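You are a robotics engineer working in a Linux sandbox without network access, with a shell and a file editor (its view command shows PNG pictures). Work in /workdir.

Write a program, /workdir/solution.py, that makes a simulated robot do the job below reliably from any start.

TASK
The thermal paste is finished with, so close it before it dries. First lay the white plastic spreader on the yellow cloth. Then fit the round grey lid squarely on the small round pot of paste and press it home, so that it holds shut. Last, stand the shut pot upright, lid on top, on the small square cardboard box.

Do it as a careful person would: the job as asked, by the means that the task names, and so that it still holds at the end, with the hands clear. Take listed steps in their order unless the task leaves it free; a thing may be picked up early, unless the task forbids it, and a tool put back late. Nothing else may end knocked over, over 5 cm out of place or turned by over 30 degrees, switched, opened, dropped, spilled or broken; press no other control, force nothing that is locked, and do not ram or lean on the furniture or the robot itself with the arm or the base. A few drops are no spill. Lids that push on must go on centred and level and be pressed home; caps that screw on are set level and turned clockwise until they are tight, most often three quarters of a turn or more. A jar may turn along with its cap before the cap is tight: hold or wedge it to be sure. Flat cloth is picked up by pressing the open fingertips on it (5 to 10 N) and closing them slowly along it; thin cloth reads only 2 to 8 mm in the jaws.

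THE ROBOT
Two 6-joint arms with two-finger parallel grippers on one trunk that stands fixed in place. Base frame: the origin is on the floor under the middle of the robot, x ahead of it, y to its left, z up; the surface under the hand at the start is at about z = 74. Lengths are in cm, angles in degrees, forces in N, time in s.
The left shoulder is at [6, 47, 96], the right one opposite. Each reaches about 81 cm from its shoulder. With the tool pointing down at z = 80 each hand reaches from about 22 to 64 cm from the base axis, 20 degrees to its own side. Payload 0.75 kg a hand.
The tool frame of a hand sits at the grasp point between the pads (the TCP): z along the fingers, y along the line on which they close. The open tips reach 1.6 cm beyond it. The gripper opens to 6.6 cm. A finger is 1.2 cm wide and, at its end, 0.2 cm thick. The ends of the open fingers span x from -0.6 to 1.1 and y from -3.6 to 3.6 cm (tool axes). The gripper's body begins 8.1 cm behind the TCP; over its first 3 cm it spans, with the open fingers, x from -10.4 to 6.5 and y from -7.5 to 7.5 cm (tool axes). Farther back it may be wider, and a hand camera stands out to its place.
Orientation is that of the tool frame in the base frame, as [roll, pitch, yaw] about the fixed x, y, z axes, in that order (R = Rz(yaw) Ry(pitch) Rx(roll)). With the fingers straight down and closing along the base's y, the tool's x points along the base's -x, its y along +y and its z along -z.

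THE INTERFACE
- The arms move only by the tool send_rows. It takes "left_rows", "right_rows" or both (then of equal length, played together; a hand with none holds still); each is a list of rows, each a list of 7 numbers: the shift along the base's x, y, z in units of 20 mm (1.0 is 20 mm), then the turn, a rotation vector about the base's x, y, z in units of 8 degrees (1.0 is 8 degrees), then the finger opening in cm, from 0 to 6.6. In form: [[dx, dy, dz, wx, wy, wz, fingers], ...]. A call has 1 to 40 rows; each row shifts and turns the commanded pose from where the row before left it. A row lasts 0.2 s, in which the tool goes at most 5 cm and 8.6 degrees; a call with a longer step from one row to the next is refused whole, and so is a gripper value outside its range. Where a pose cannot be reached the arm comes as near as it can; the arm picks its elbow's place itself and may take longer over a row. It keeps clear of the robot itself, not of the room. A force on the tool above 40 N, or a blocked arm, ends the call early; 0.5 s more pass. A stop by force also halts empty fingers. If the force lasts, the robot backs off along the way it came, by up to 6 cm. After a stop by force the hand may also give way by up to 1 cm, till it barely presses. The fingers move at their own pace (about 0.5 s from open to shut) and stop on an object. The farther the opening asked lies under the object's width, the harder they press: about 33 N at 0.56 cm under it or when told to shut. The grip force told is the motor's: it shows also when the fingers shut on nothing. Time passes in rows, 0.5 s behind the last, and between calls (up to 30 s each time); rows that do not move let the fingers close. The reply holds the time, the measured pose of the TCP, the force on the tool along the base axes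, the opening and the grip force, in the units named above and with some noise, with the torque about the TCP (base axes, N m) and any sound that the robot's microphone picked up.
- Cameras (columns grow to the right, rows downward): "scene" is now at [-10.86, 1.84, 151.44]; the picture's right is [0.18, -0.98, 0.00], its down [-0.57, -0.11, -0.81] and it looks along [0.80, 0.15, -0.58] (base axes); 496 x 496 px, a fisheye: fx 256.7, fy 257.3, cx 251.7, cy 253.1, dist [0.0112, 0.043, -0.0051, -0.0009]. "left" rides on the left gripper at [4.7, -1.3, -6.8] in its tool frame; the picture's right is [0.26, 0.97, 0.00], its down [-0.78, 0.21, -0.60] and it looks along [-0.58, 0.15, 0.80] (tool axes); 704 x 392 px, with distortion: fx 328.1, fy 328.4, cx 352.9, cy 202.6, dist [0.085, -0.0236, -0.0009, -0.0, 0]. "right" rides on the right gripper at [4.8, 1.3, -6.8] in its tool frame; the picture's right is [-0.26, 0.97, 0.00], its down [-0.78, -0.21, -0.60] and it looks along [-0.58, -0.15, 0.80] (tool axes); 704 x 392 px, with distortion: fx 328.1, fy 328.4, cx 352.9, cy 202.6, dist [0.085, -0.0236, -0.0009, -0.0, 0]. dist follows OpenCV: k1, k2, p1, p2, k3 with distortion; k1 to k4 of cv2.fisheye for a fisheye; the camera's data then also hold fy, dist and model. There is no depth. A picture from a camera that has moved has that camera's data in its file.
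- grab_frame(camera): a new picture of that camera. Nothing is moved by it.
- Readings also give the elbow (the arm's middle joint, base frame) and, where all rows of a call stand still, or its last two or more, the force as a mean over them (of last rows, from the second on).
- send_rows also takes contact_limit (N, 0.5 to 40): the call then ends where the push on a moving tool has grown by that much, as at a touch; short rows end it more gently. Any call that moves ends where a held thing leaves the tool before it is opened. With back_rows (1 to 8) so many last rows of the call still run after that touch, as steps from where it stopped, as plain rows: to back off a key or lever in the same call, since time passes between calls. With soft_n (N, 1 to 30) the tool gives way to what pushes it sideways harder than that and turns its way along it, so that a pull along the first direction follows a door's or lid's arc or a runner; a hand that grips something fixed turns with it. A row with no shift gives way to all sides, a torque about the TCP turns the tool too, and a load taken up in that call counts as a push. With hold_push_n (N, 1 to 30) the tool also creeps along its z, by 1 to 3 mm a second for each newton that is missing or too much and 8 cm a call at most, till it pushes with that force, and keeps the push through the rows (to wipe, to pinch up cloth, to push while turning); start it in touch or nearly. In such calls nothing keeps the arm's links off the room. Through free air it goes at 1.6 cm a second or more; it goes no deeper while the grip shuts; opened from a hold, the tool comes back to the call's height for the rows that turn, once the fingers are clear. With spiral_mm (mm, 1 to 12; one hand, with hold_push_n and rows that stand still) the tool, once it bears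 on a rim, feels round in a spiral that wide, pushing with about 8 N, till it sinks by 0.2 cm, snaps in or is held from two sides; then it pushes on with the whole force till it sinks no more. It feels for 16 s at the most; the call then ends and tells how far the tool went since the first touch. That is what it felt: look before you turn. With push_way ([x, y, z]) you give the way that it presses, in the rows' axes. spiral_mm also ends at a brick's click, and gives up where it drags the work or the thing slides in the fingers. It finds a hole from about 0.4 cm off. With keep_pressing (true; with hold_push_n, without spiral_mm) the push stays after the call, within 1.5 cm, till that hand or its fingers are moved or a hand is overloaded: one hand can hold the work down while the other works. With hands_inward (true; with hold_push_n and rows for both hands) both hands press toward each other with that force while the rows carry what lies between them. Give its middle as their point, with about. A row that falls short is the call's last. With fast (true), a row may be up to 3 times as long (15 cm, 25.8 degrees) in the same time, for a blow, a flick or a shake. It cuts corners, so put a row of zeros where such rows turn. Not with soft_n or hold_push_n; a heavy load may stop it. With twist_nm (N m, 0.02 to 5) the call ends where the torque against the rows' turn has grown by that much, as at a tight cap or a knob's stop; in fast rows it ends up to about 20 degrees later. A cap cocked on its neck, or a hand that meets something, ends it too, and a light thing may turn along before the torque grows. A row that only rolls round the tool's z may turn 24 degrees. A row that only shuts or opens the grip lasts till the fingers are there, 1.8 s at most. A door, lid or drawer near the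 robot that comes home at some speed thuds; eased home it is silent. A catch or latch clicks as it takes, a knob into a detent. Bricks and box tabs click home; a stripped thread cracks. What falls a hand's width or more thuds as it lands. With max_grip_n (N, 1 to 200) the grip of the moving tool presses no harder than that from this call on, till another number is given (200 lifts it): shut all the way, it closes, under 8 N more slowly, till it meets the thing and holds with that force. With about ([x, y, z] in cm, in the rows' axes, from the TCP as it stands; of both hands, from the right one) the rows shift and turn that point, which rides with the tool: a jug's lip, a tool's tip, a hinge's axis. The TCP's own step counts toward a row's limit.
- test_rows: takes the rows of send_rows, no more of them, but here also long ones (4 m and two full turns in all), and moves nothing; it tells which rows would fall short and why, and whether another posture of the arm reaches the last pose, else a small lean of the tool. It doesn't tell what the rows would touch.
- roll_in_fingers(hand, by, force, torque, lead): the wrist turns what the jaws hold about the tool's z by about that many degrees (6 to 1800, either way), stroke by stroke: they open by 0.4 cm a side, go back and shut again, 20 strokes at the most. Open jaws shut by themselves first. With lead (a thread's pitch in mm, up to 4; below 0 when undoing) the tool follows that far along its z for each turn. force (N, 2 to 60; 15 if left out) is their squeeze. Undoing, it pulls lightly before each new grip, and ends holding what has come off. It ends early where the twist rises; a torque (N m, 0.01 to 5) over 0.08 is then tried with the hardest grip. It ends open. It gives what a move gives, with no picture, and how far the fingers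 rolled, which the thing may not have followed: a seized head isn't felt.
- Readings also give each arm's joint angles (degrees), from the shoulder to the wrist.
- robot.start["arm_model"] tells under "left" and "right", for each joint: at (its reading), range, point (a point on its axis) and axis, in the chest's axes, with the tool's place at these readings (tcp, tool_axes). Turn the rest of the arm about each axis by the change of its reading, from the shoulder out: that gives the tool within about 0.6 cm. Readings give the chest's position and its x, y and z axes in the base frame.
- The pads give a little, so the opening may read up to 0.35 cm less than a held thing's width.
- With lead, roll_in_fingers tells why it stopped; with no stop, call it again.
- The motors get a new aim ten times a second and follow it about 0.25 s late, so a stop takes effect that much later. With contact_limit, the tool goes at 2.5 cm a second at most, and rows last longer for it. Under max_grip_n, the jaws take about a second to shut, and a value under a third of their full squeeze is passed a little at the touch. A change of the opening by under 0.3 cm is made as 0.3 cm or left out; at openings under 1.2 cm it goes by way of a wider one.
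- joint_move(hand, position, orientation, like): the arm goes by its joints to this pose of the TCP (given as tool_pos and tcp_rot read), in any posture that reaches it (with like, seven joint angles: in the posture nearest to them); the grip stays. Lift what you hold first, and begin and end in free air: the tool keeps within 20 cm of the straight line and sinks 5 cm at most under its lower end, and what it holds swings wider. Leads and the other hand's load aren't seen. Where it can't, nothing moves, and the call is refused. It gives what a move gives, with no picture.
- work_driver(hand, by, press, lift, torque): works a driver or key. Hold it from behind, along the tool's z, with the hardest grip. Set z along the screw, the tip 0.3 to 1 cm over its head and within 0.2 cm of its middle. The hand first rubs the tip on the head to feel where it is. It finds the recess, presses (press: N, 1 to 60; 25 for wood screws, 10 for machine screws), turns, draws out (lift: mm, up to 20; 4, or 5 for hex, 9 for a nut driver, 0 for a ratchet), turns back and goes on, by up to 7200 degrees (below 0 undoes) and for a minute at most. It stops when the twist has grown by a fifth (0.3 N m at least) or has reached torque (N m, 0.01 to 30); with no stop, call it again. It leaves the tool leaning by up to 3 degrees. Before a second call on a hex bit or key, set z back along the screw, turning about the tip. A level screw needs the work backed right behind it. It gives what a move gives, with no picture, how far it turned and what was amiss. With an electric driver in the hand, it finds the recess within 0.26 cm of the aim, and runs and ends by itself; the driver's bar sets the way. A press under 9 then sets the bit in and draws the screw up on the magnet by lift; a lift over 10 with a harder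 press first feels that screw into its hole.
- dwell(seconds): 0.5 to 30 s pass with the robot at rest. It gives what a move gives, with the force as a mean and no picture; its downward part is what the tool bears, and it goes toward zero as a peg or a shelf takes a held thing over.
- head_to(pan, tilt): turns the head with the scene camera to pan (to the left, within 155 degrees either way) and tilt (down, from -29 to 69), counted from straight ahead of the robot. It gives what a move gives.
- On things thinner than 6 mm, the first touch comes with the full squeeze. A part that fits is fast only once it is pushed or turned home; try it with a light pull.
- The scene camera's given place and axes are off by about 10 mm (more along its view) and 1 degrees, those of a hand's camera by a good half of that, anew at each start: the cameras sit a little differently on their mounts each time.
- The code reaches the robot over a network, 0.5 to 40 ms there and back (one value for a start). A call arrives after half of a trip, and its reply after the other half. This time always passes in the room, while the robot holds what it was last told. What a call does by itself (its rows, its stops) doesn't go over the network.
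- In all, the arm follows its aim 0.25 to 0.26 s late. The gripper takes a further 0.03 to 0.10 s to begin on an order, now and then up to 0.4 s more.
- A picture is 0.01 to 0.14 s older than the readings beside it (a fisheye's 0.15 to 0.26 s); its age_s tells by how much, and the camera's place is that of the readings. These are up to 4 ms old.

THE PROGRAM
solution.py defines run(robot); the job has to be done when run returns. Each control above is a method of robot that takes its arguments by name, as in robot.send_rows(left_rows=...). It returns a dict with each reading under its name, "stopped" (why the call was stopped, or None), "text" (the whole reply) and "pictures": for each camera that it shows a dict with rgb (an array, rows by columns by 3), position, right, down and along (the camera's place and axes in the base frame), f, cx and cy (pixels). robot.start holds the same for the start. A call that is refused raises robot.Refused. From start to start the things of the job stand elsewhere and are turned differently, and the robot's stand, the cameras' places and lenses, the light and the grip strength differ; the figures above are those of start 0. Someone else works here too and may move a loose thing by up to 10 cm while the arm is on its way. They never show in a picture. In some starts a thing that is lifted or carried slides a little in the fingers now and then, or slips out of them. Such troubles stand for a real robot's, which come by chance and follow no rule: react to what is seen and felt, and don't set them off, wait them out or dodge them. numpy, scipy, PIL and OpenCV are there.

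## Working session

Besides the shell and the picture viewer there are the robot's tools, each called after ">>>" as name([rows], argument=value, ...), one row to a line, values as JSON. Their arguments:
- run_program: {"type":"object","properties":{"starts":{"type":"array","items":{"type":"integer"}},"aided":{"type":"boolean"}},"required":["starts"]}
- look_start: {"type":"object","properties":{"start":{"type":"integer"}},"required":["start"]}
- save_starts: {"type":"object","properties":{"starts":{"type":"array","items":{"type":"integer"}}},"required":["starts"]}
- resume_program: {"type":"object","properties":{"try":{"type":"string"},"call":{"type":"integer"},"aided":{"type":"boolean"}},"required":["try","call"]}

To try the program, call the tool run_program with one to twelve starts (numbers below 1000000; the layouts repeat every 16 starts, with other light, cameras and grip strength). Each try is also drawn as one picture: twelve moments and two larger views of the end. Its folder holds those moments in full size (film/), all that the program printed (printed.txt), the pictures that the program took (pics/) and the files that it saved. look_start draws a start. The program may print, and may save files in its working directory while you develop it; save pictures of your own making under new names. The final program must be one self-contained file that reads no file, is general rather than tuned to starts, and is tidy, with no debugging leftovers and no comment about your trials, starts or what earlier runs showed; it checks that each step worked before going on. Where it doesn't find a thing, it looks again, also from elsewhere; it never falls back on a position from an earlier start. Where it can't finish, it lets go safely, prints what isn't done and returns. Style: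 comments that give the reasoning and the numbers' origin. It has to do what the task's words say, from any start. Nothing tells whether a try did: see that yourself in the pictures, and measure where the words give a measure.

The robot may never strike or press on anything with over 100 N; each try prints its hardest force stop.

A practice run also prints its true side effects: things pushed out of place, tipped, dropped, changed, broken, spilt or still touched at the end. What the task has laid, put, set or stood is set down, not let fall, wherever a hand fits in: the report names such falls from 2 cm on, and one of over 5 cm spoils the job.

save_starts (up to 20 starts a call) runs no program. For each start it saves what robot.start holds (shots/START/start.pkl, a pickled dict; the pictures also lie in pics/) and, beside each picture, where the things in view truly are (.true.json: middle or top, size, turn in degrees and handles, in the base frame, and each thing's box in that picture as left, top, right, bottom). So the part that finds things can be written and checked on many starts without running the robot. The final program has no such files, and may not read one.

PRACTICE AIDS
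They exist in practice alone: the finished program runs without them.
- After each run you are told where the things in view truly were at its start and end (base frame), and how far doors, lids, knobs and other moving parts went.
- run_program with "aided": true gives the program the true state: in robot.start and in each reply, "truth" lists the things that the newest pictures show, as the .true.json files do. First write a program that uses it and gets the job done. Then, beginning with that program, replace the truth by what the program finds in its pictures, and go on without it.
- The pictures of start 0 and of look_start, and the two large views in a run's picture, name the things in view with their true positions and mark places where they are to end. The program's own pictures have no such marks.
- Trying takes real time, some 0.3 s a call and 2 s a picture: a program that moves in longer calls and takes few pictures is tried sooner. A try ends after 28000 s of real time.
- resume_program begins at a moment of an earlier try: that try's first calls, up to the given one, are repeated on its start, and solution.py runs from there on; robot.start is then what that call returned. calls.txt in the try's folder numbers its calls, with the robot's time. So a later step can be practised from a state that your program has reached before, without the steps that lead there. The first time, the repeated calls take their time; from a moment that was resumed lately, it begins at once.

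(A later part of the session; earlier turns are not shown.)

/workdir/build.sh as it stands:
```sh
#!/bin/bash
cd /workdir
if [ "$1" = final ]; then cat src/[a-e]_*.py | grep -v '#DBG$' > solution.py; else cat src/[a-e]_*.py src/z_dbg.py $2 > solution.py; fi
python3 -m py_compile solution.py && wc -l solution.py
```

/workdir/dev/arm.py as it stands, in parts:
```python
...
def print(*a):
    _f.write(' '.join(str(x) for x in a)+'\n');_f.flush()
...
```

```bash
cd /workdir && grep -H "MOVED dusting\|MOVED thumbs" runs/*/dbg.txt | cut -c1-170 | head -6; ./build.sh final
```

```text
runs/026_start78/dbg.txt:  152 MOVED dusting brush [61.0, -51.7, 74.6] [67.2, -52.0, 74.6] 1 tcp [ 67.41 -42.76  76.9 ]
runs/036_start113/dbg.txt:  348 MOVED thumbscrew [59.5, -66.5, 75.1] [62.5, -66.5, 75.1] 180 tcp [ 44.01 -37.8   96.23]
runs/036_start113/dbg.txt:  350 MOVED thumbscrew [62.5, -66.5, 75.1] [59.5, -66.5, 75.1] 180 tcp [ 44.04 -37.8   96.24]
runs/036_start113/dbg.txt:  350 MOVED thumbscrew [59.5, -66.5, 75.1] [62.5, -66.5, 75.1] 180 tcp [ 44.04 -37.8   96.24]
runs/036_start113/dbg.txt:  428 MOVED thumbscrew [62.5, -66.5, 75.1] [59.5, -66.5, 75.1] 180 tcp [ 43.93 -38.06  96.05]
runs/036_start113/dbg.txt:  994 MOVED thumbscrew [59.5, -66.5, 75.1] [62.5, -66.5, 75.1] 180 tcp [ 44.15 -37.58  96.22]
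1489 solution.py
```

>>> run_program(starts=[300,301,302,303,304,305,306,307,308,309,310,311], aided=false)

```text
start 300: the program ran to its end; ended at 168 s after 143 calls; force stops 0; side effects: none; picture: runs/046_start300/film.png
truly, at the start (base frame, cm): paste spreader middle [35.3, -8.9, 74.2], turned 136.0 degrees; yellow lint-free cloth middle [35.5, 3.7, 74.1], its own corners [[27.3, -4.6, 74.1], [42.7, -4.5, 74.1], [43.2, 11.0, 74.1], [27.8, 10.9, 74.1]], 100% lying open; pot of thermal paste middle [33.4, -27.5, 74.9], turned -41.0 degrees; boxed cooler middle [60.1, -29.3, 78.5], turned 125.0 degrees; lid of the paste pot middle [41.0, -29.0, 74.3], turned 0.0 degrees; yellow-tagged hard disk middle [53.8, 7.5, 75.3], turned 90.0 degrees; white-tagged hard disk middle [53.8, 19.5, 75.3], turned 90.0 degrees; usb stick middle [61.0, -13.0, 74.4], turned 0.0 degrees; bottle of cleaning alcohol trigger middle [65.9, 28.0, 92.0], turned to -0.0 degrees (shut 0.0, open 20.0); network card middle [52.2, -49.9, 75.1], turned 0.0 degrees
truly, at the end (base frame, cm): paste spreader middle [35.5, 3.8, 74.4], turned 59.0 degrees; yellow lint-free cloth middle [35.5, 3.7, 74.1], its own corners [[27.3, -4.6, 74.1], [42.7, -4.5, 74.1], [43.2, 11.0, 74.1], [27.8, 10.9, 74.1]], 100% lying open; pot of thermal paste middle [60.2, -29.6, 83.9], turned -59.0 degrees; boxed cooler middle [60.1, -29.3, 78.5], turned 125.0 degrees; lid of the paste pot middle [60.2, -29.6, 84.8], turned -12.0 degrees; usb stick middle [61.0, -13.0, 74.4], turned 0.0 degrees; network card middle [52.2, -49.9, 75.1], turned 0.0 degrees; dusting brush middle [66.0, -51.7, 74.6], turned 90.0 degrees; monitor power button middle [87.2, -38.0, 85.4], slid to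 -0.0 (shut 0.0, open 0.2); test monitor middle [88.8, -19.5, 93.2], turned 0.0 degrees; green antistatic mat top [61.0, -53.0, 74.2], turned 0.0 degrees; video lead middle [84.8, -46.9, 75.2]; blue video plug middle [83.5, -49.0, 74.9], turned 95.0 degrees; case screw middle [49.0, 51.9, 74.8], turned 0.0 degrees; case screw middle [49.0, 54.2, 74.8], turned 51.0 degrees; eight gigabyte memory module middle [50.0, -65.0, 74.4], turned 0.0 degrees
truly, parts that move: bottle of cleaning alcohol trigger turns from 0 (shut) to 20 (open) degrees: -0 at the start, -0 to -0 on the way, -0 at the end; monitor power button slides from 0 (shut) to 2 (open) mm: -0 at the start, -0 to -0 on the way, -0 at the end
Done.

start 301: the program ran to its end; ended at 161 s after 143 calls; force stops 0; side effects: none; picture: runs/046_start301/film.png
truly, at the start (base frame, cm): paste spreader middle [38.2, -21.4, 74.2], turned 164.0 degrees; yellow lint-free cloth middle [40.5, 3.7, 74.1], its own corners [[32.3, -4.6, 74.1], [47.7, -4.5, 74.1], [48.2, 11.0, 74.1], [32.8, 10.9, 74.1]], 100% lying open; pot of thermal paste middle [47.9, -16.5, 74.9], turned 176.0 degrees; boxed cooler middle [65.5, -29.3, 78.5], turned -117.0 degrees; lid of the paste pot middle [46.0, -29.0, 74.3], turned 0.0 degrees; yellow-tagged hard disk middle [58.8, 7.5, 75.3], turned 90.0 degrees; white-tagged hard disk middle [58.8, 19.5, 75.3], turned 90.0 degrees; network card middle [57.2, -49.9, 75.1], turned 0.0 degrees; bottle of cleaning alcohol trigger middle [70.9, 28.0, 92.0], turned to -0.0 degrees (shut 0.0, open 20.0); usb stick middle [66.0, -13.0, 74.4], turned 0.0 degrees
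truly, at the end (base frame, cm): paste spreader middle [38.4, 2.3, 74.4], turned -123.0 degrees; yellow lint-free cloth middle [40.5, 3.8, 74.1], its own corners [[32.0, -4.0, 74.1], [47.4, -4.6, 74.1], [48.5, 10.8, 74.1], [33.3, 11.4, 74.1]], 100% lying open; pot of thermal paste middle [64.2, -28.5, 83.9], turned 156.0 degrees; boxed cooler middle [65.5, -29.3, 78.5], turned -117.0 degrees; lid of the paste pot middle [64.2, -28.5, 84.8], turned -12.0 degrees; usb stick middle [66.0, -13.0, 74.4], turned 0.0 degrees; network card middle [57.2, -49.9, 75.1], turned 0.0 degrees; dusting brush middle [71.0, -51.7, 74.6], turned 90.0 degrees; monitor power button middle [92.2, -38.0, 85.4], slid to -0.0 (shut 0.0, open 0.2); test monitor middle [93.8, -19.5, 93.2], turned 0.0 degrees; green antistatic mat top [66.0, -53.0, 74.2], turned 0.0 degrees; video lead middle [89.8, -46.9, 75.2]; eight gigabyte memory module middle [55.0, -65.0, 74.4], turned 0.0 degrees; yellow-tagged hard disk middle [58.8, 7.5, 75.3], turned 90.0 degrees; case screw middle [54.0, 51.9, 74.8], turned 0.0 degrees; case screw middle [54.0, 54.2, 74.8], turned 51.0 degrees
truly, parts that move: bottle of cleaning alcohol trigger turns from 0 (shut) to 20 (open) degrees: -0 at the start, -0 to -0 on the way, -0 at the end; power supply rocker switch turns from -11 (shut) to 11 (open) degrees: -11 at the start, -11 to -11 on the way, -11 at the end; monitor power button slides from 0 (shut) to 2 (open) mm: -0 at the start, -0 to -0 on the way, -0 at the end; dock erase button slides from 0 (shut) to 2 (open) mm: -0 at the start, -0 to -0 on the way, -0 at the end
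Done.

start 302: the program ran to its end; ended at 168 s after 291 calls; force stops 0; side effects: none; picture: runs/046_start302/film.png
truly, at the start (base frame, cm): paste spreader middle [26.8, -11.5, 74.2], turned -75.0 degrees; yellow lint-free cloth middle [30.5, 3.7, 74.1], its own corners [[22.3, -4.6, 74.1], [37.7, -4.5, 74.1], [38.2, 11.0, 74.1], [22.8, 10.9, 74.1]], 100% lying open; pot of thermal paste middle [25.9, -20.6, 74.9], turned 122.0 degrees; boxed cooler middle [56.4, -28.3, 78.5], turned 148.0 degrees; yellow-tagged hard disk middle [48.8, 7.5, 75.3], turned 90.0 degrees; lid of the paste pot middle [36.0, -29.0, 74.3], turned 0.0 degrees; network card middle [47.2, -49.9, 75.1], turned 0.0 degrees; white-tagged hard disk middle [48.8, 19.5, 75.3], turned 90.0 degrees; dusting brush middle [61.0, -51.7, 74.6], turned 90.0 degrees; bottle of cleaning alcohol trigger middle [60.9, 28.0, 92.0], turned to -0.0 degrees (shut 0.0, open 20.0); usb stick middle [56.0, -13.0, 74.4], turned 0.0 degrees; monitor power button middle [82.2, -38.0, 85.4], slid to -0.0 (shut 0.0, open 0.2); green antistatic mat top [56.0, -53.0, 74.2], turned 0.0 degrees; eight gigabyte memory module middle [45.0, -65.0, 74.4], turned 0.0 degrees; test monitor middle [83.8, -19.5, 93.2], turned 0.0 degrees; bottle of cleaning alcohol middle [64.0, 28.0, 85.2], turned 0.0 degrees
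truly, at the end (base frame, cm): paste spreader middle [29.8, 5.4, 74.4], turned -112.0 degrees; yellow lint-free cloth middle [30.5, 3.7, 74.1], its own corners [[22.3, -4.5, 74.1], [37.7, -4.4, 74.1], [38.2, 11.0, 74.1], [22.8, 10.9, 74.1]], 100% lying open; pot of thermal paste middle [56.7, -27.5, 83.9], turned 2.0 degrees; boxed cooler middle [56.4, -28.3, 78.5], turned 148.0 degrees; lid of the paste pot middle [56.7, -27.5, 84.8], turned -98.0 degrees; usb stick middle [56.0, -13.0, 74.4], turned 0.0 degrees; test monitor middle [83.8, -19.5, 93.2], turned 0.0 degrees; dusting brush middle [61.0, -51.7, 74.6], turned 90.0 degrees; network card middle [47.2, -49.9, 75.1], turned 0.0 degrees; bottle of cleaning alcohol trigger middle [60.9, 28.0, 92.0], turned to -0.0 degrees (shut 0.0, open 20.0); video lead middle [79.8, -46.9, 75.2]; green antistatic mat top [56.0, -53.0, 74.2], turned 0.0 degrees; blue video plug middle [78.5, -49.0, 74.9], turned 95.0 degrees; case screw middle [46.0, 52.1, 74.8], turned 17.0 degrees; screw dish middle [46.0, 53.0, 74.9], turned 0.0 degrees; case screw middle [48.0, 51.9, 74.8], turned 34.0 degrees
truly, parts that move: bottle of cleaning alcohol trigger turns from 0 (shut) to 20 (open) degrees: -0 at the start, -0 to -0 on the way, -0 at the end; monitor power button slides from 0 (shut) to 2 (open) mm: -0 at the start, -0 to -0 on the way, -0 at the end; dock erase button slides from 0 (shut) to 2 (open) mm: -0 at the start, -0 to -0 on the way, -0 at the end
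Done.

start 303: the program ran to its end; ended at 222 s after 213 calls; force stops 0; side effects: none; picture: runs/046_start303/film.png
truly, at the start (base frame, cm): paste spreader middle [29.7, -20.0, 74.2], turned -179.0 degrees; yellow lint-free cloth middle [30.5, 3.7, 74.1], its own corners [[22.3, -4.6, 74.1], [37.7, -4.5, 74.1], [38.2, 11.0, 74.1], [22.8, 10.9, 74.1]], 100% lying open; pot of thermal paste middle [27.2, -12.6, 74.9], turned -148.0 degrees; boxed cooler middle [62.9, -27.7, 78.5], turned 90.0 degrees; yellow-tagged hard disk middle [48.8, 7.5, 75.3], turned 90.0 degrees; lid of the paste pot middle [36.0, -29.0, 74.3], turned 0.0 degrees; white-tagged hard disk middle [48.8, 19.5, 75.3], turned 90.0 degrees; network card middle [47.2, -49.9, 75.1], turned 0.0 degrees; usb stick middle [56.0, -13.0, 74.4], turned 0.0 degrees; dusting brush middle [61.0, -51.7, 74.6], turned 90.0 degrees; bottle of cleaning alcohol middle [64.0, 28.0, 85.2], turned 0.0 degrees; test monitor middle [83.8, -19.5, 93.2], turned 0.0 degrees; monitor power button middle [82.2, -38.0, 85.4], slid to -0.0 (shut 0.0, open 0.2); eight gigabyte memory module middle [45.0, -65.0, 74.4], turned 0.0 degrees; dock erase button middle [73.8, 12.0, 80.1], slid to -0.0 (shut 0.0, open 0.2)
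truly, at the end (base frame, cm): paste spreader middle [29.4, 3.1, 74.4], turned -113.0 degrees; yellow lint-free cloth middle [30.5, 3.7, 74.1], its own corners [[22.4, -4.5, 74.1], [37.8, -4.3, 74.1], [38.2, 11.1, 74.1], [22.8, 10.9, 74.1]], 100% lying open; pot of thermal paste middle [60.9, -28.8, 83.9], turned 146.0 degrees; boxed cooler middle [62.9, -27.7, 78.5], turned 90.0 degrees; lid of the paste pot middle [60.9, -28.8, 84.8], turned -35.0 degrees; usb stick middle [56.0, -13.0, 74.4], turned 0.0 degrees; test monitor middle [83.8, -19.5, 93.2], turned 0.0 degrees; monitor power button middle [82.2, -38.0, 85.4], slid to -0.0 (shut 0.0, open 0.2); dusting brush middle [61.0, -51.7, 74.6], turned 90.0 degrees; network card middle [47.2, -49.9, 75.1], turned 0.0 degrees; video lead middle [79.8, -46.9, 75.2]; blue video plug middle [78.5, -49.0, 74.9], turned 95.0 degrees; green antistatic mat top [56.0, -53.0, 74.2], turned 0.0 degrees; bottle of cleaning alcohol trigger middle [60.9, 28.0, 92.0], turned to -0.0 degrees (shut 0.0, open 20.0); case screw middle [44.0, 51.9, 74.8], turned 0.0 degrees; case screw middle [46.0, 52.1, 74.8], turned 17.0 degrees
truly, parts that move: monitor power button slides from 0 (shut) to 2 (open) mm: -0 at the start, -0 to -0 on the way, -0 at the end; dock erase button slides from 0 (shut) to 2 (open) mm: -0 at the start, -0 to -0 on the way, -0 at the end; bottle of cleaning alcohol trigger turns from 0 (shut) to 20 (open) degrees: -0 at the start, -0 to -0 on the way, -0 at the end
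Trying again, since the spreader is not where it was.
Trying again, since the lid came off the pot.
Done.

start 304: the program ran to its end; ended at 175 s after 198 calls; force stops 0; side effects: none; picture: runs/046_start304/film.png
truly, at the start (base frame, cm): paste spreader middle [24.3, -14.5, 74.2], turned 116.0 degrees; yellow lint-free cloth middle [30.5, -1.3, 74.1], its own corners [[22.3, -9.6, 74.1], [37.7, -9.5, 74.1], [38.2, 6.0, 74.1], [22.8, 5.9, 74.1]], 100% lying open; pot of thermal paste middle [33.4, -22.6, 74.9], turned 155.0 degrees; boxed cooler middle [52.4, -38.4, 78.5], turned 178.0 degrees; lid of the paste pot middle [36.0, -34.0, 74.3], turned 0.0 degrees; yellow-tagged hard disk middle [48.8, 2.5, 75.3], turned 90.0 degrees; network card middle [47.2, -54.9, 75.1], turned 0.0 degrees; white-tagged hard disk middle [48.8, 14.5, 75.3], turned 90.0 degrees; dusting brush middle [61.0, -56.7, 74.6], turned 90.0 degrees; usb stick middle [56.0, -18.0, 74.4], turned 0.0 degrees; eight gigabyte memory module middle [45.0, -70.0, 74.4], turned 0.0 degrees; green antistatic mat top [56.0, -58.0, 74.2], turned 0.0 degrees; bottle of cleaning alcohol trigger middle [60.9, 23.0, 92.0], turned to -0.0 degrees (shut 0.0, open 20.0); monitor power button middle [82.2, -43.0, 85.4], slid to -0.0 (shut 0.0, open 0.2); test monitor middle [83.8, -24.5, 93.2], turned 0.0 degrees; blue video plug middle [78.5, -54.0, 74.9], turned 95.0 degrees
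truly, at the end (base frame, cm): paste spreader middle [32.3, -1.2, 74.4], turned 58.0 degrees; yellow lint-free cloth middle [30.6, -1.2, 74.1], its own corners [[22.4, -9.4, 74.1], [37.8, -9.3, 74.1], [38.3, 6.1, 74.1], [22.9, 6.1, 74.1]], 100% lying open; pot of thermal paste middle [52.7, -38.8, 83.9], turned 127.0 degrees; boxed cooler middle [52.4, -38.4, 78.5], turned 178.0 degrees; lid of the paste pot middle [52.7, -38.8, 84.8], turned -12.0 degrees; network card middle [47.2, -54.9, 75.1], turned 0.0 degrees; dusting brush middle [61.0, -56.7, 74.6], turned 90.0 degrees; usb stick middle [56.0, -18.0, 74.4], turned 0.0 degrees; monitor power button middle [82.2, -43.0, 85.4], slid to -0.0 (shut 0.0, open 0.2); green antistatic mat top [56.0, -58.0, 74.2], turned 0.0 degrees; test monitor middle [83.8, -24.5, 93.2], turned 0.0 degrees; case screw middle [46.0, 47.1, 74.8], turned 17.0 degrees; screw dish middle [46.0, 48.0, 74.9], turned 0.0 degrees; eight gigabyte memory module middle [45.0, -70.0, 74.4], turned 0.0 degrees; blue video plug middle [78.5, -54.0, 74.9], turned 95.0 degrees; case screw middle [48.0, 46.9, 74.8], turned 34.0 degrees
truly, parts that move: bottle of cleaning alcohol trigger turns from 0 (shut) to 20 (open) degrees: -0 at the start, -0 to -0 on the way, -0 at the end; monitor power button slides from 0 (shut) to 2 (open) mm: -0 at the start, -0 to -0 on the way, -0 at the end; dock erase button slides from 0 (shut) to 2 (open) mm: -0 at the start, -0 to -0 on the way, -0 at the end
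Done.

start 305: the program ran to its end; ended at 183 s after 162 calls; force stops 0; side effects: none; picture: runs/046_start305/film.png
truly, at the start (base frame, cm): paste spreader middle [35.1, -2.5, 74.2], turned 14.0 degrees; yellow lint-free cloth middle [35.5, 8.7, 74.1], its own corners [[27.3, 0.4, 74.1], [42.7, 0.5, 74.1], [43.2, 16.0, 74.1], [27.8, 15.9, 74.1]], 100% lying open; pot of thermal paste middle [38.5, -13.6, 74.9], turned -173.0 degrees; boxed cooler middle [64.1, -23.0, 78.5], turned 166.0 degrees; lid of the paste pot middle [41.0, -24.0, 74.3], turned 0.0 degrees; yellow-tagged hard disk middle [53.8, 12.5, 75.3], turned 90.0 degrees; white-tagged hard disk middle [53.8, 24.5, 75.3], turned 90.0 degrees; usb stick middle [61.0, -8.0, 74.4], turned 0.0 degrees; network card middle [52.2, -44.9, 75.1], turned 0.0 degrees
truly, at the end (base frame, cm): paste spreader middle [34.6, 10.1, 74.4], turned 65.0 degrees; yellow lint-free cloth middle [35.5, 8.7, 74.1], its own corners [[27.3, 0.6, 74.1], [42.7, 0.6, 74.1], [43.2, 16.0, 74.1], [27.9, 16.0, 74.1]], 100% lying open; pot of thermal paste middle [63.1, -23.3, 83.9], turned 160.0 degrees; boxed cooler middle [64.1, -23.0, 78.5], turned 166.0 degrees; lid of the paste pot middle [63.1, -23.3, 84.8], turned 22.0 degrees; usb stick middle [61.0, -8.0, 74.4], turned 0.0 degrees; dusting brush middle [66.0, -46.7, 74.6], turned 90.0 degrees; network card middle [52.2, -44.9, 75.1], turned 0.0 degrees; monitor power button middle [87.2, -33.0, 85.4], slid to -0.0 (shut 0.0, open 0.2); test monitor middle [88.8, -14.5, 93.2], turned 0.0 degrees; green antistatic mat top [61.0, -48.0, 74.2], turned 0.0 degrees; video lead middle [84.8, -41.9, 75.2]; blue video plug middle [83.5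, -44.0, 74.9], turned 95.0 degrees; bottle of cleaning alcohol trigger middle [65.9, 33.0, 92.0], turned to -0.0 degrees (shut 0.0, open 20.0); case screw middle [49.0, 56.9, 74.8], turned 0.0 degrees; eight gigabyte memory module middle [50.0, -60.0, 74.4], turned 0.0 degrees
truly, parts that move: bottle of cleaning alcohol trigger turns from 0 (shut) to 20 (open) degrees: -0 at the start, -0 to -0 on the way, -0 at the end; monitor power button slides from 0 (shut) to 2 (open) mm: -0 at the start, -0 to -0 on the way, -0 at the end; dock erase button slides from 0 (shut) to 2 (open) mm: -0 at the start, -0 to -0 on the way, -0 at the end
Trying again, since the pot is not where it was.
Done.

start 306: the program ran to its end; ended at 163 s after 144 calls; force stops 0; side effects: none; picture: runs/046_start306/film.png
truly, at the start (base frame, cm): paste spreader middle [31.2, -16.4, 74.2], turned -125.0 degrees; yellow lint-free cloth middle [35.5, -1.3, 74.1], its own corners [[27.3, -9.6, 74.1], [42.7, -9.5, 74.1], [43.2, 6.0, 74.1], [27.8, 5.9, 74.1]], 100% lying open; pot of thermal paste middle [38.6, -21.4, 74.9], turned 105.0 degrees; boxed cooler middle [63.8, -28.4, 78.5], turned 153.0 degrees; yellow-tagged hard disk middle [53.8, 2.5, 75.3], turned 90.0 degrees; lid of the paste pot middle [41.0, -34.0, 74.3], turned 0.0 degrees; white-tagged hard disk middle [53.8, 14.5, 75.3], turned 90.0 degrees; usb stick middle [61.0, -18.0, 74.4], turned 0.0 degrees; bottle of cleaning alcohol middle [69.0, 23.0, 85.2], turned 0.0 degrees; network card middle [52.2, -54.9, 75.1], turned 0.0 degrees
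truly, at the end (base frame, cm): paste spreader middle [35.6, -0.8, 74.4], turned -117.0 degrees; yellow lint-free cloth middle [35.0, -1.2, 74.1], its own corners [[27.5, -10.0, 74.1], [42.8, -8.7, 74.1], [42.1, 6.7, 74.1], [26.9, 5.4, 74.1]], 100% lying open; pot of thermal paste middle [63.5, -28.4, 83.9], turned 86.0 degrees; boxed cooler middle [63.8, -28.4, 78.5], turned 153.0 degrees; lid of the paste pot middle [63.5, -28.4, 84.8], turned -8.0 degrees; usb stick middle [61.0, -18.0, 74.4], turned 0.0 degrees; test monitor middle [88.8, -24.5, 93.2], turned 0.0 degrees; dusting brush middle [66.0, -56.7, 74.6], turned 90.0 degrees; network card middle [52.2, -54.9, 75.1], turned 0.0 degrees; yellow-tagged hard disk middle [53.8, 2.5, 75.3], turned 90.0 degrees; case screw middle [49.0, 46.9, 74.8], turned 0.0 degrees; video lead middle [84.8, -51.9, 75.2]; case screw middle [49.0, 49.2, 74.8], turned 51.0 degrees; blue video plug middle [83.5, -54.0, 74.9], turned 95.0 degrees; case screw middle [51.0, 47.1, 74.8], turned 17.0 degrees; screw dish middle [51.0, 48.0, 74.9], turned 0.0 degrees
truly, parts that move: bottle of cleaning alcohol trigger turns from 0 (shut) to 20 (open) degrees: -0 at the start, -0 to -0 on the way, -0 at the end; monitor power button slides from 0 (shut) to 2 (open) mm: -0 at the start, -0 to -0 on the way, -0 at the end; dock erase button slides from 0 (shut) to 2 (open) mm: -0 at the start, -0 to -0 on the way, -0 at the end; dock test button slides from 0 (shut) to 2 (open) mm: -0 at the start, -0 to -0 on the way, -0 at the end
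Done.

start 307: the program ran to its end; ended at 161 s after 147 calls; force stops 0; side effects: none; picture: runs/046_start307/film.png
truly, at the start (base frame, cm): paste spreader middle [34.7, -21.6, 74.2], turned 116.0 degrees; yellow lint-free cloth middle [40.5, -1.3, 74.1], its own corners [[32.3, -9.6, 74.1], [47.7, -9.5, 74.1], [48.2, 6.0, 74.1], [32.8, 5.9, 74.1]], 100% lying open; pot of thermal paste middle [44.9, -25.5, 74.9], turned 103.0 degrees; boxed cooler middle [57.6, -31.4, 78.5], turned 64.0 degrees; lid of the paste pot middle [46.0, -34.0, 74.3], turned 0.0 degrees; yellow-tagged hard disk middle [58.8, 2.5, 75.3], turned 90.0 degrees; white-tagged hard disk middle [58.8, 14.5, 75.3], turned 90.0 degrees; network card middle [57.2, -54.9, 75.1], turned 0.0 degrees
truly, at the end (base frame, cm): paste spreader middle [40.6, 0.3, 74.4], turned 56.0 degrees; yellow lint-free cloth middle [39.9, -0.9, 74.1], its own corners [[31.7, -9.1, 74.1], [47.1, -8.9, 74.1], [47.6, 6.5, 74.1], [32.2, 6.3, 74.1]], 100% lying open; pot of thermal paste middle [57.5, -31.1, 83.9], turned 89.0 degrees; boxed cooler middle [57.6, -31.4, 78.5], turned 64.0 degrees; lid of the paste pot middle [57.5, -31.1, 84.8], turned -2.0 degrees; usb stick middle [66.0, -18.0, 74.4], turned 0.0 degrees; network card middle [57.2, -54.9, 75.1], turned 0.0 degrees; dusting brush middle [71.0, -56.7, 74.6], turned 90.0 degrees; test monitor middle [93.8, -24.5, 93.2], turned 0.0 degrees; yellow-tagged hard disk middle [58.8, 2.5, 75.3], turned 90.0 degrees; monitor power button middle [92.2, -43.0, 85.4], slid to -0.0 (shut 0.0, open 0.2); green antistatic mat top [66.0, -58.0, 74.2], turned 0.0 degrees; screw dish middle [56.0, 48.0, 74.9], turned 0.0 degrees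; eight gigabyte memory module middle [55.0, -70.0, 74.4], turned 0.0 degrees
truly, parts that move: bottle of cleaning alcohol trigger turns from 0 (shut) to 20 (open) degrees: -0 at the start, -0 to -0 on the way, -0 at the end; dock erase button slides from 0 (shut) to 2 (open) mm: -0 at the start, -0 to -0 on the way, -0 at the end; dock test button slides from 0 (shut) to 2 (open) mm: -0 at the start, -0 to -0 on the way, -0 at the end; monitor power button slides from 0 (shut) to 2 (open) mm: -0 at the start, -0 to -0 on the way, -0 at the end
Done.

start 308: the program ran to its end; ended at 161 s after 147 calls; force stops 0; side effects: none; picture: runs/046_start308/film.png
truly, at the start (base frame, cm): paste spreader middle [28.0, -18.4, 74.2], turned -137.0 degrees; yellow lint-free cloth middle [30.5, 3.7, 74.1], its own corners [[22.3, -4.6, 74.1], [37.7, -4.5, 74.1], [38.2, 11.0, 74.1], [22.8, 10.9, 74.1]], 100% lying open; pot of thermal paste middle [35.9, -20.5, 74.9], turned 50.0 degrees; boxed cooler middle [50.0, -28.6, 78.5], turned -29.0 degrees; lid of the paste pot middle [36.0, -29.0, 74.3], turned 0.0 degrees; network card middle [47.2, -49.9, 75.1], turned 0.0 degrees; usb stick middle [56.0, -13.0, 74.4], turned 0.0 degrees; dusting brush middle [61.0, -51.7, 74.6], turned 90.0 degrees; yellow-tagged hard disk middle [48.8, 7.5, 75.3], turned 90.0 degrees; white-tagged hard disk middle [48.8, 19.5, 75.3], turned 90.0 degrees; eight gigabyte memory module middle [45.0, -65.0, 74.4], turned 0.0 degrees; green antistatic mat top [56.0, -53.0, 74.2], turned 0.0 degrees; monitor power button middle [82.2, -38.0, 85.4], slid to -0.0 (shut 0.0, open 0.2); test monitor middle [83.8, -19.5, 93.2], turned 0.0 degrees
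truly, at the end (base frame, cm): paste spreader middle [29.4, 4.2, 74.4], turned -117.0 degrees; yellow lint-free cloth middle [29.9, 3.7, 74.1], its own corners [[21.9, -4.7, 74.1], [37.3, -4.2, 74.1], [37.4, 11.2, 74.1], [22.1, 10.8, 74.1]], 100% lying open; pot of thermal paste middle [50.1, -28.4, 83.9], turned 34.0 degrees; boxed cooler middle [50.0, -28.6, 78.5], turned -29.0 degrees; lid of the paste pot middle [50.1, -28.4, 84.8], turned -8.0 degrees; usb stick middle [56.0, -13.0, 74.4], turned 0.0 degrees; network card middle [47.2, -49.9, 75.1], turned 0.0 degrees; dusting brush middle [61.0, -51.7, 74.6], turned 90.0 degrees; monitor power button middle [82.2, -38.0, 85.4], slid to -0.0 (shut 0.0, open 0.2); test monitor middle [83.8, -19.5, 93.2], turned 0.0 degrees; bottle of cleaning alcohol trigger middle [60.9, 28.0, 92.0], turned to -0.0 degrees (shut 0.0, open 20.0); case screw middle [44.0, 51.9, 74.8], turned 0.0 degrees; case screw middle [44.0, 54.2, 74.8], turned 51.0 degrees; case screw middle [46.0, 52.1, 74.8], turned 17.0 degrees; screw dish middle [46.0, 53.0, 74.9], turned 0.0 degrees; case screw middle [46.0, 54.0, 74.8], turned 68.0 degrees
truly, parts that move: monitor power button slides from 0 (shut) to 2 (open) mm: -0 at the start, -0 to -0 on the way, -0 at the end; bottle of cleaning alcohol trigger turns from 0 (shut) to 20 (open) degrees: -0 at the start, -0 to -0 on the way, -0 at the end
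Done.

start 309: the program ran to its end; ended at 203 s after 182 calls; force stops 0; side effects: none; picture: runs/046_start309/film.png
truly, at the start (base frame, cm): paste spreader middle [40.0, -12.8, 74.2], turned 13.0 degrees; yellow lint-free cloth middle [35.5, 3.7, 74.1], its own corners [[27.3, -4.6, 74.1], [42.7, -4.5, 74.1], [43.2, 11.0, 74.1], [27.8, 10.9, 74.1]], 100% lying open; pot of thermal paste middle [33.3, -20.6, 74.9], turned -12.0 degrees; boxed cooler middle [67.1, -29.2, 78.5], turned -26.0 degrees; yellow-tagged hard disk middle [53.8, 7.5, 75.3], turned 90.0 degrees; white-tagged hard disk middle [53.8, 19.5, 75.3], turned 90.0 degrees; lid of the paste pot middle [41.0, -29.0, 74.3], turned 0.0 degrees; usb stick middle [61.0, -13.0, 74.4], turned 0.0 degrees; bottle of cleaning alcohol middle [69.0, 28.0, 85.2], turned 0.0 degrees
truly, at the end (base frame, cm): paste spreader middle [35.5, 1.7, 74.4], turned 52.0 degrees; yellow lint-free cloth middle [35.5, 3.7, 74.1], its own corners [[27.5, -4.7, 74.1], [42.8, -4.3, 74.1], [43.1, 11.1, 74.1], [27.7, 10.8, 74.1]], 100% lying open; pot of thermal paste middle [65.9, -29.0, 83.9], turned -39.0 degrees; boxed cooler middle [67.1, -29.2, 78.5], turned -26.0 degrees; lid of the paste pot middle [65.9, -29.0, 84.8], turned -10.0 degrees; usb stick middle [61.0, -13.0, 74.4], turned 0.0 degrees; test monitor middle [88.8, -19.5, 93.2], turned 0.0 degrees; network card middle [52.2, -49.9, 75.1], turned 0.0 degrees; dusting brush middle [66.0, -51.7, 74.6], turned 90.0 degrees; monitor power button middle [87.2, -38.0, 85.4], slid to -0.0 (shut 0.0, open 0.2); case screw middle [49.0, 51.9, 74.8], turned 0.0 degrees; case screw middle [49.0, 54.2, 74.8], turned 51.0 degrees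; screw dish middle [51.0, 53.0, 74.9], turned 0.0 degrees; bottle of cleaning alcohol trigger middle [65.9, 28.0, 92.0], turned to -0.0 degrees (shut 0.0, open 20.0); green antistatic mat top [61.0, -53.0, 74.2], turned 0.0 degrees; white-tagged hard disk middle [53.8, 19.5, 75.3], turned 90.0 degrees
truly, parts that move: bottle of cleaning alcohol trigger turns from 0 (shut) to 20 (open) degrees: -0 at the start, -0 to -0 on the way, -0 at the end; monitor power button slides from 0 (shut) to 2 (open) mm: -0 at the start, -0 to -0 on the way, -0 at the end; dock erase button slides from 0 (shut) to 2 (open) mm: -0 at the start, -0 to -0 on the way, -0 at the end
Trying again, since the arm was stopped.
Done.

start 310: the program ran to its end; ended at 154 s after 140 calls; force stops 0; side effects: none; picture: runs/046_start310/film.png
truly, at the start (base frame, cm): paste spreader middle [38.3, -10.6, 74.2], turned 172.0 degrees; yellow lint-free cloth middle [35.5, 3.7, 74.1], its own corners [[27.3, -4.6, 74.1], [42.7, -4.5, 74.1], [43.2, 11.0, 74.1], [27.8, 10.9, 74.1]], 100% lying open; pot of thermal paste middle [32.9, -16.3, 74.9], turned 39.0 degrees; boxed cooler middle [53.7, -23.7, 78.5], turned 18.0 degrees; yellow-tagged hard disk middle [53.8, 7.5, 75.3], turned 90.0 degrees; lid of the paste pot middle [41.0, -29.0, 74.3], turned 0.0 degrees; white-tagged hard disk middle [53.8, 19.5, 75.3], turned 90.0 degrees; bottle of cleaning alcohol trigger middle [65.9, 28.0, 92.0], turned to -0.0 degrees (shut 0.0, open 20.0); usb stick middle [61.0, -13.0, 74.4], turned 0.0 degrees; bottle of cleaning alcohol middle [69.0, 28.0, 85.2], turned 0.0 degrees
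truly, at the end (base frame, cm): paste spreader middle [36.1, 3.0, 74.4], turned -117.0 degrees; yellow lint-free cloth middle [35.7, 3.6, 74.1], its own corners [[27.4, -4.5, 74.1], [42.8, -4.6, 74.1], [43.5, 10.8, 74.1], [28.1, 10.9, 74.1]], 100% lying open; pot of thermal paste middle [54.0, -23.6, 83.9], turned 19.0 degrees; boxed cooler middle [53.7, -23.7, 78.5], turned 18.0 degrees; lid of the paste pot middle [54.0, -23.6, 84.8], turned 2.0 degrees; usb stick middle [61.0, -13.0, 74.4], turned 0.0 degrees; network card middle [52.2, -49.9, 75.1], turned 0.0 degrees; dusting brush middle [66.0, -51.7, 74.6], turned 90.0 degrees; test monitor middle [88.8, -19.5, 93.2], turned 0.0 degrees; yellow-tagged hard disk middle [53.8, 7.5, 75.3], turned 90.0 degrees; case screw middle [49.0, 51.9, 74.8], turned 0.0 degrees; case screw middle [49.0, 54.2, 74.8], turned 51.0 degrees; screw dish middle [51.0, 53.0, 74.9], turned 0.0 degrees; bottle of cleaning alcohol trigger middle [65.9, 28.0, 92.0], turned to -0.0 degrees (shut 0.0, open 20.0); case screw middle [51.0, 54.0, 74.8], turned 68.0 degrees; green antistatic mat top [61.0, -53.0, 74.2], turned 0.0 degrees
truly, parts that move: bottle of cleaning alcohol trigger turns from 0 (shut) to 20 (open) degrees: -0 at the start, -0 to -0 on the way, -0 at the end; dock erase button slides from 0 (shut) to 2 (open) mm: -0 at the start, -0 to -0 on the way, -0 at the end; dock test button slides from 0 (shut) to 2 (open) mm: -0 at the start, -0 to -0 on the way, -0 at the end
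Done.

start 311: the program ran to its end; ended at 181 s after 153 calls; force stops 0; side effects: none; picture: runs/046_start311/film.png
truly, at the start (base frame, cm): paste spreader middle [31.7, -11.0, 74.2], turned -26.0 degrees; yellow lint-free cloth middle [30.5, 3.7, 74.1], its own corners [[22.3, -4.6, 74.1], [37.7, -4.5, 74.1], [38.2, 11.0, 74.1], [22.8, 10.9, 74.1]], 100% lying open; pot of thermal paste middle [33.2, -21.4, 74.9], turned -148.0 degrees; boxed cooler middle [53.9, -29.0, 78.5], turned 172.0 degrees; lid of the paste pot middle [36.0, -29.0, 74.3], turned 0.0 degrees; network card middle [47.2, -49.9, 75.1], turned 0.0 degrees; usb stick middle [56.0, -13.0, 74.4], turned 0.0 degrees; yellow-tagged hard disk middle [48.8, 7.5, 75.3], turned 90.0 degrees; dusting brush middle [61.0, -51.7, 74.6], turned 90.0 degrees; white-tagged hard disk middle [48.8, 19.5, 75.3], turned 90.0 degrees; eight gigabyte memory module middle [45.0, -65.0, 74.4], turned 0.0 degrees; bottle of cleaning alcohol trigger middle [60.9, 28.0, 92.0], turned to -0.0 degrees (shut 0.0, open 20.0); green antistatic mat top [56.0, -53.0, 74.2], turned 0.0 degrees; monitor power button middle [82.2, -38.0, 85.4], slid to -0.0 (shut 0.0, open 0.2); test monitor middle [83.8, -19.5, 93.2], turned 0.0 degrees
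truly, at the end (base frame, cm): paste spreader middle [28.8, 4.2, 74.4], turned 67.0 degrees; yellow lint-free cloth middle [30.5, 3.7, 74.1], its own corners [[22.3, -4.6, 74.1], [37.7, -4.5, 74.1], [38.2, 11.0, 74.1], [22.8, 10.9, 74.1]], 100% lying open; pot of thermal paste middle [53.8, -28.5, 83.9], turned -168.0 degrees; boxed cooler middle [53.9, -29.0, 78.5], turned 173.0 degrees; lid of the paste pot middle [53.8, -28.5, 84.8], turned -9.0 degrees; usb stick middle [56.0, -13.0, 74.4], turned 0.0 degrees; network card middle [47.2, -49.9, 75.1], turned 0.0 degrees; dusting brush middle [61.0, -51.7, 74.6], turned 90.0 degrees; monitor power button middle [82.2, -38.0, 85.4], slid to -0.0 (shut 0.0, open 0.2); test monitor middle [83.8, -19.5, 93.2], turned 0.0 degrees; bottle of cleaning alcohol trigger middle [60.9, 28.0, 92.0], turned to -0.0 degrees (shut 0.0, open 20.0); case screw middle [44.0, 51.9, 74.8], turned 0.0 degrees; green antistatic mat top [56.0, -53.0, 74.2], turned 0.0 degrees; case screw middle [44.0, 54.2, 74.8], turned 51.0 degrees; case screw middle [46.0, 52.1, 74.8], turned 17.0 degrees; screw dish middle [46.0, 53.0, 74.9], turned 0.0 degrees
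truly, parts that move: bottle of cleaning alcohol trigger turns from 0 (shut) to 20 (open) degrees: -0 at the start, -0 to -0 on the way, -0 at the end; monitor power button slides from 0 (shut) to 2 (open) mm: -0 at the start, -0 to -0 on the way, -0 at the end
Trying again, since the spreader is not where it was.
Done.
```

View /workdir/runs/046_start303/film.png

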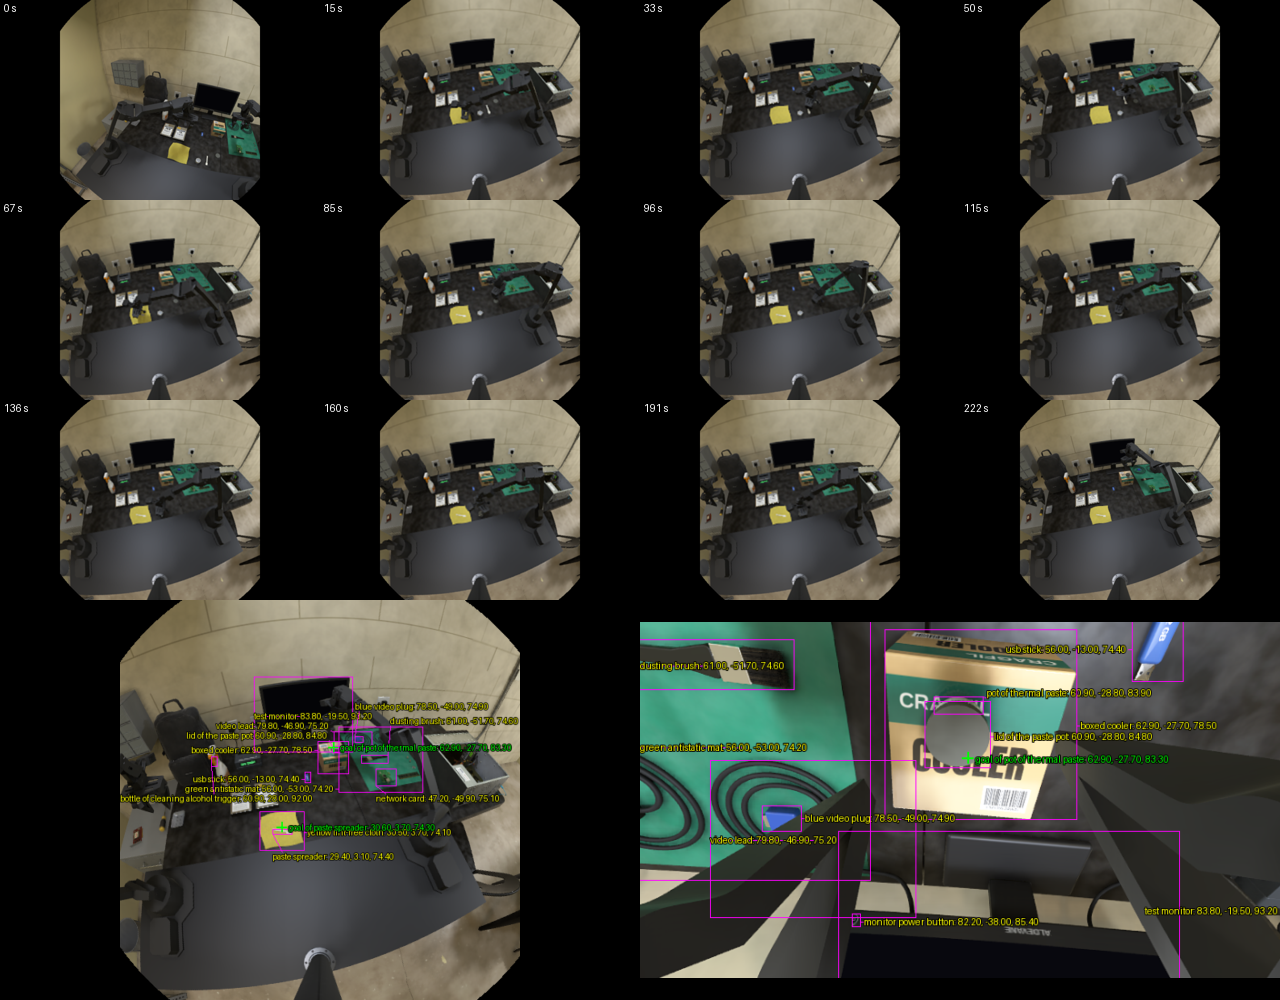

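```bash
cd /workdir && cat > dev/r5.py <<'EOF'
import sys,json,glob,re; sys.path.insert(0,'/workdir/dev')
import cv2,numpy as np
run=sys.argv[1]; a,b=int(sys.argv[2]),int(sys.argv[3])
fs=sorted(glob.glob(f'/workdir/runs/{run}/pics/*_right.png'))[a:b]
ims=[]
for f in fs:
    im=cv2.imread(f); im=cv2.resize(im,None,fx=.5,fy=.5,interpolation=cv2.INTER_AREA)
    cv2.putText(im,f.split('/')[-1][:3],(4,16),0,.55,(0,0,255),2); ims.append(im)
while len(ims)%4: ims.append(ims[0]*0)
cv2.imwrite('/workdir/dev/m.png',np.vstack([np.hstack(ims[i:i+4]) for i in range(0,len(ims),4)]))
print(len(glob.glob(f'/workdir/runs/{run}/pics/*_right.png')))
EOF
python3 dev/r5.py 046_start309 5 25
```

```text
33
```

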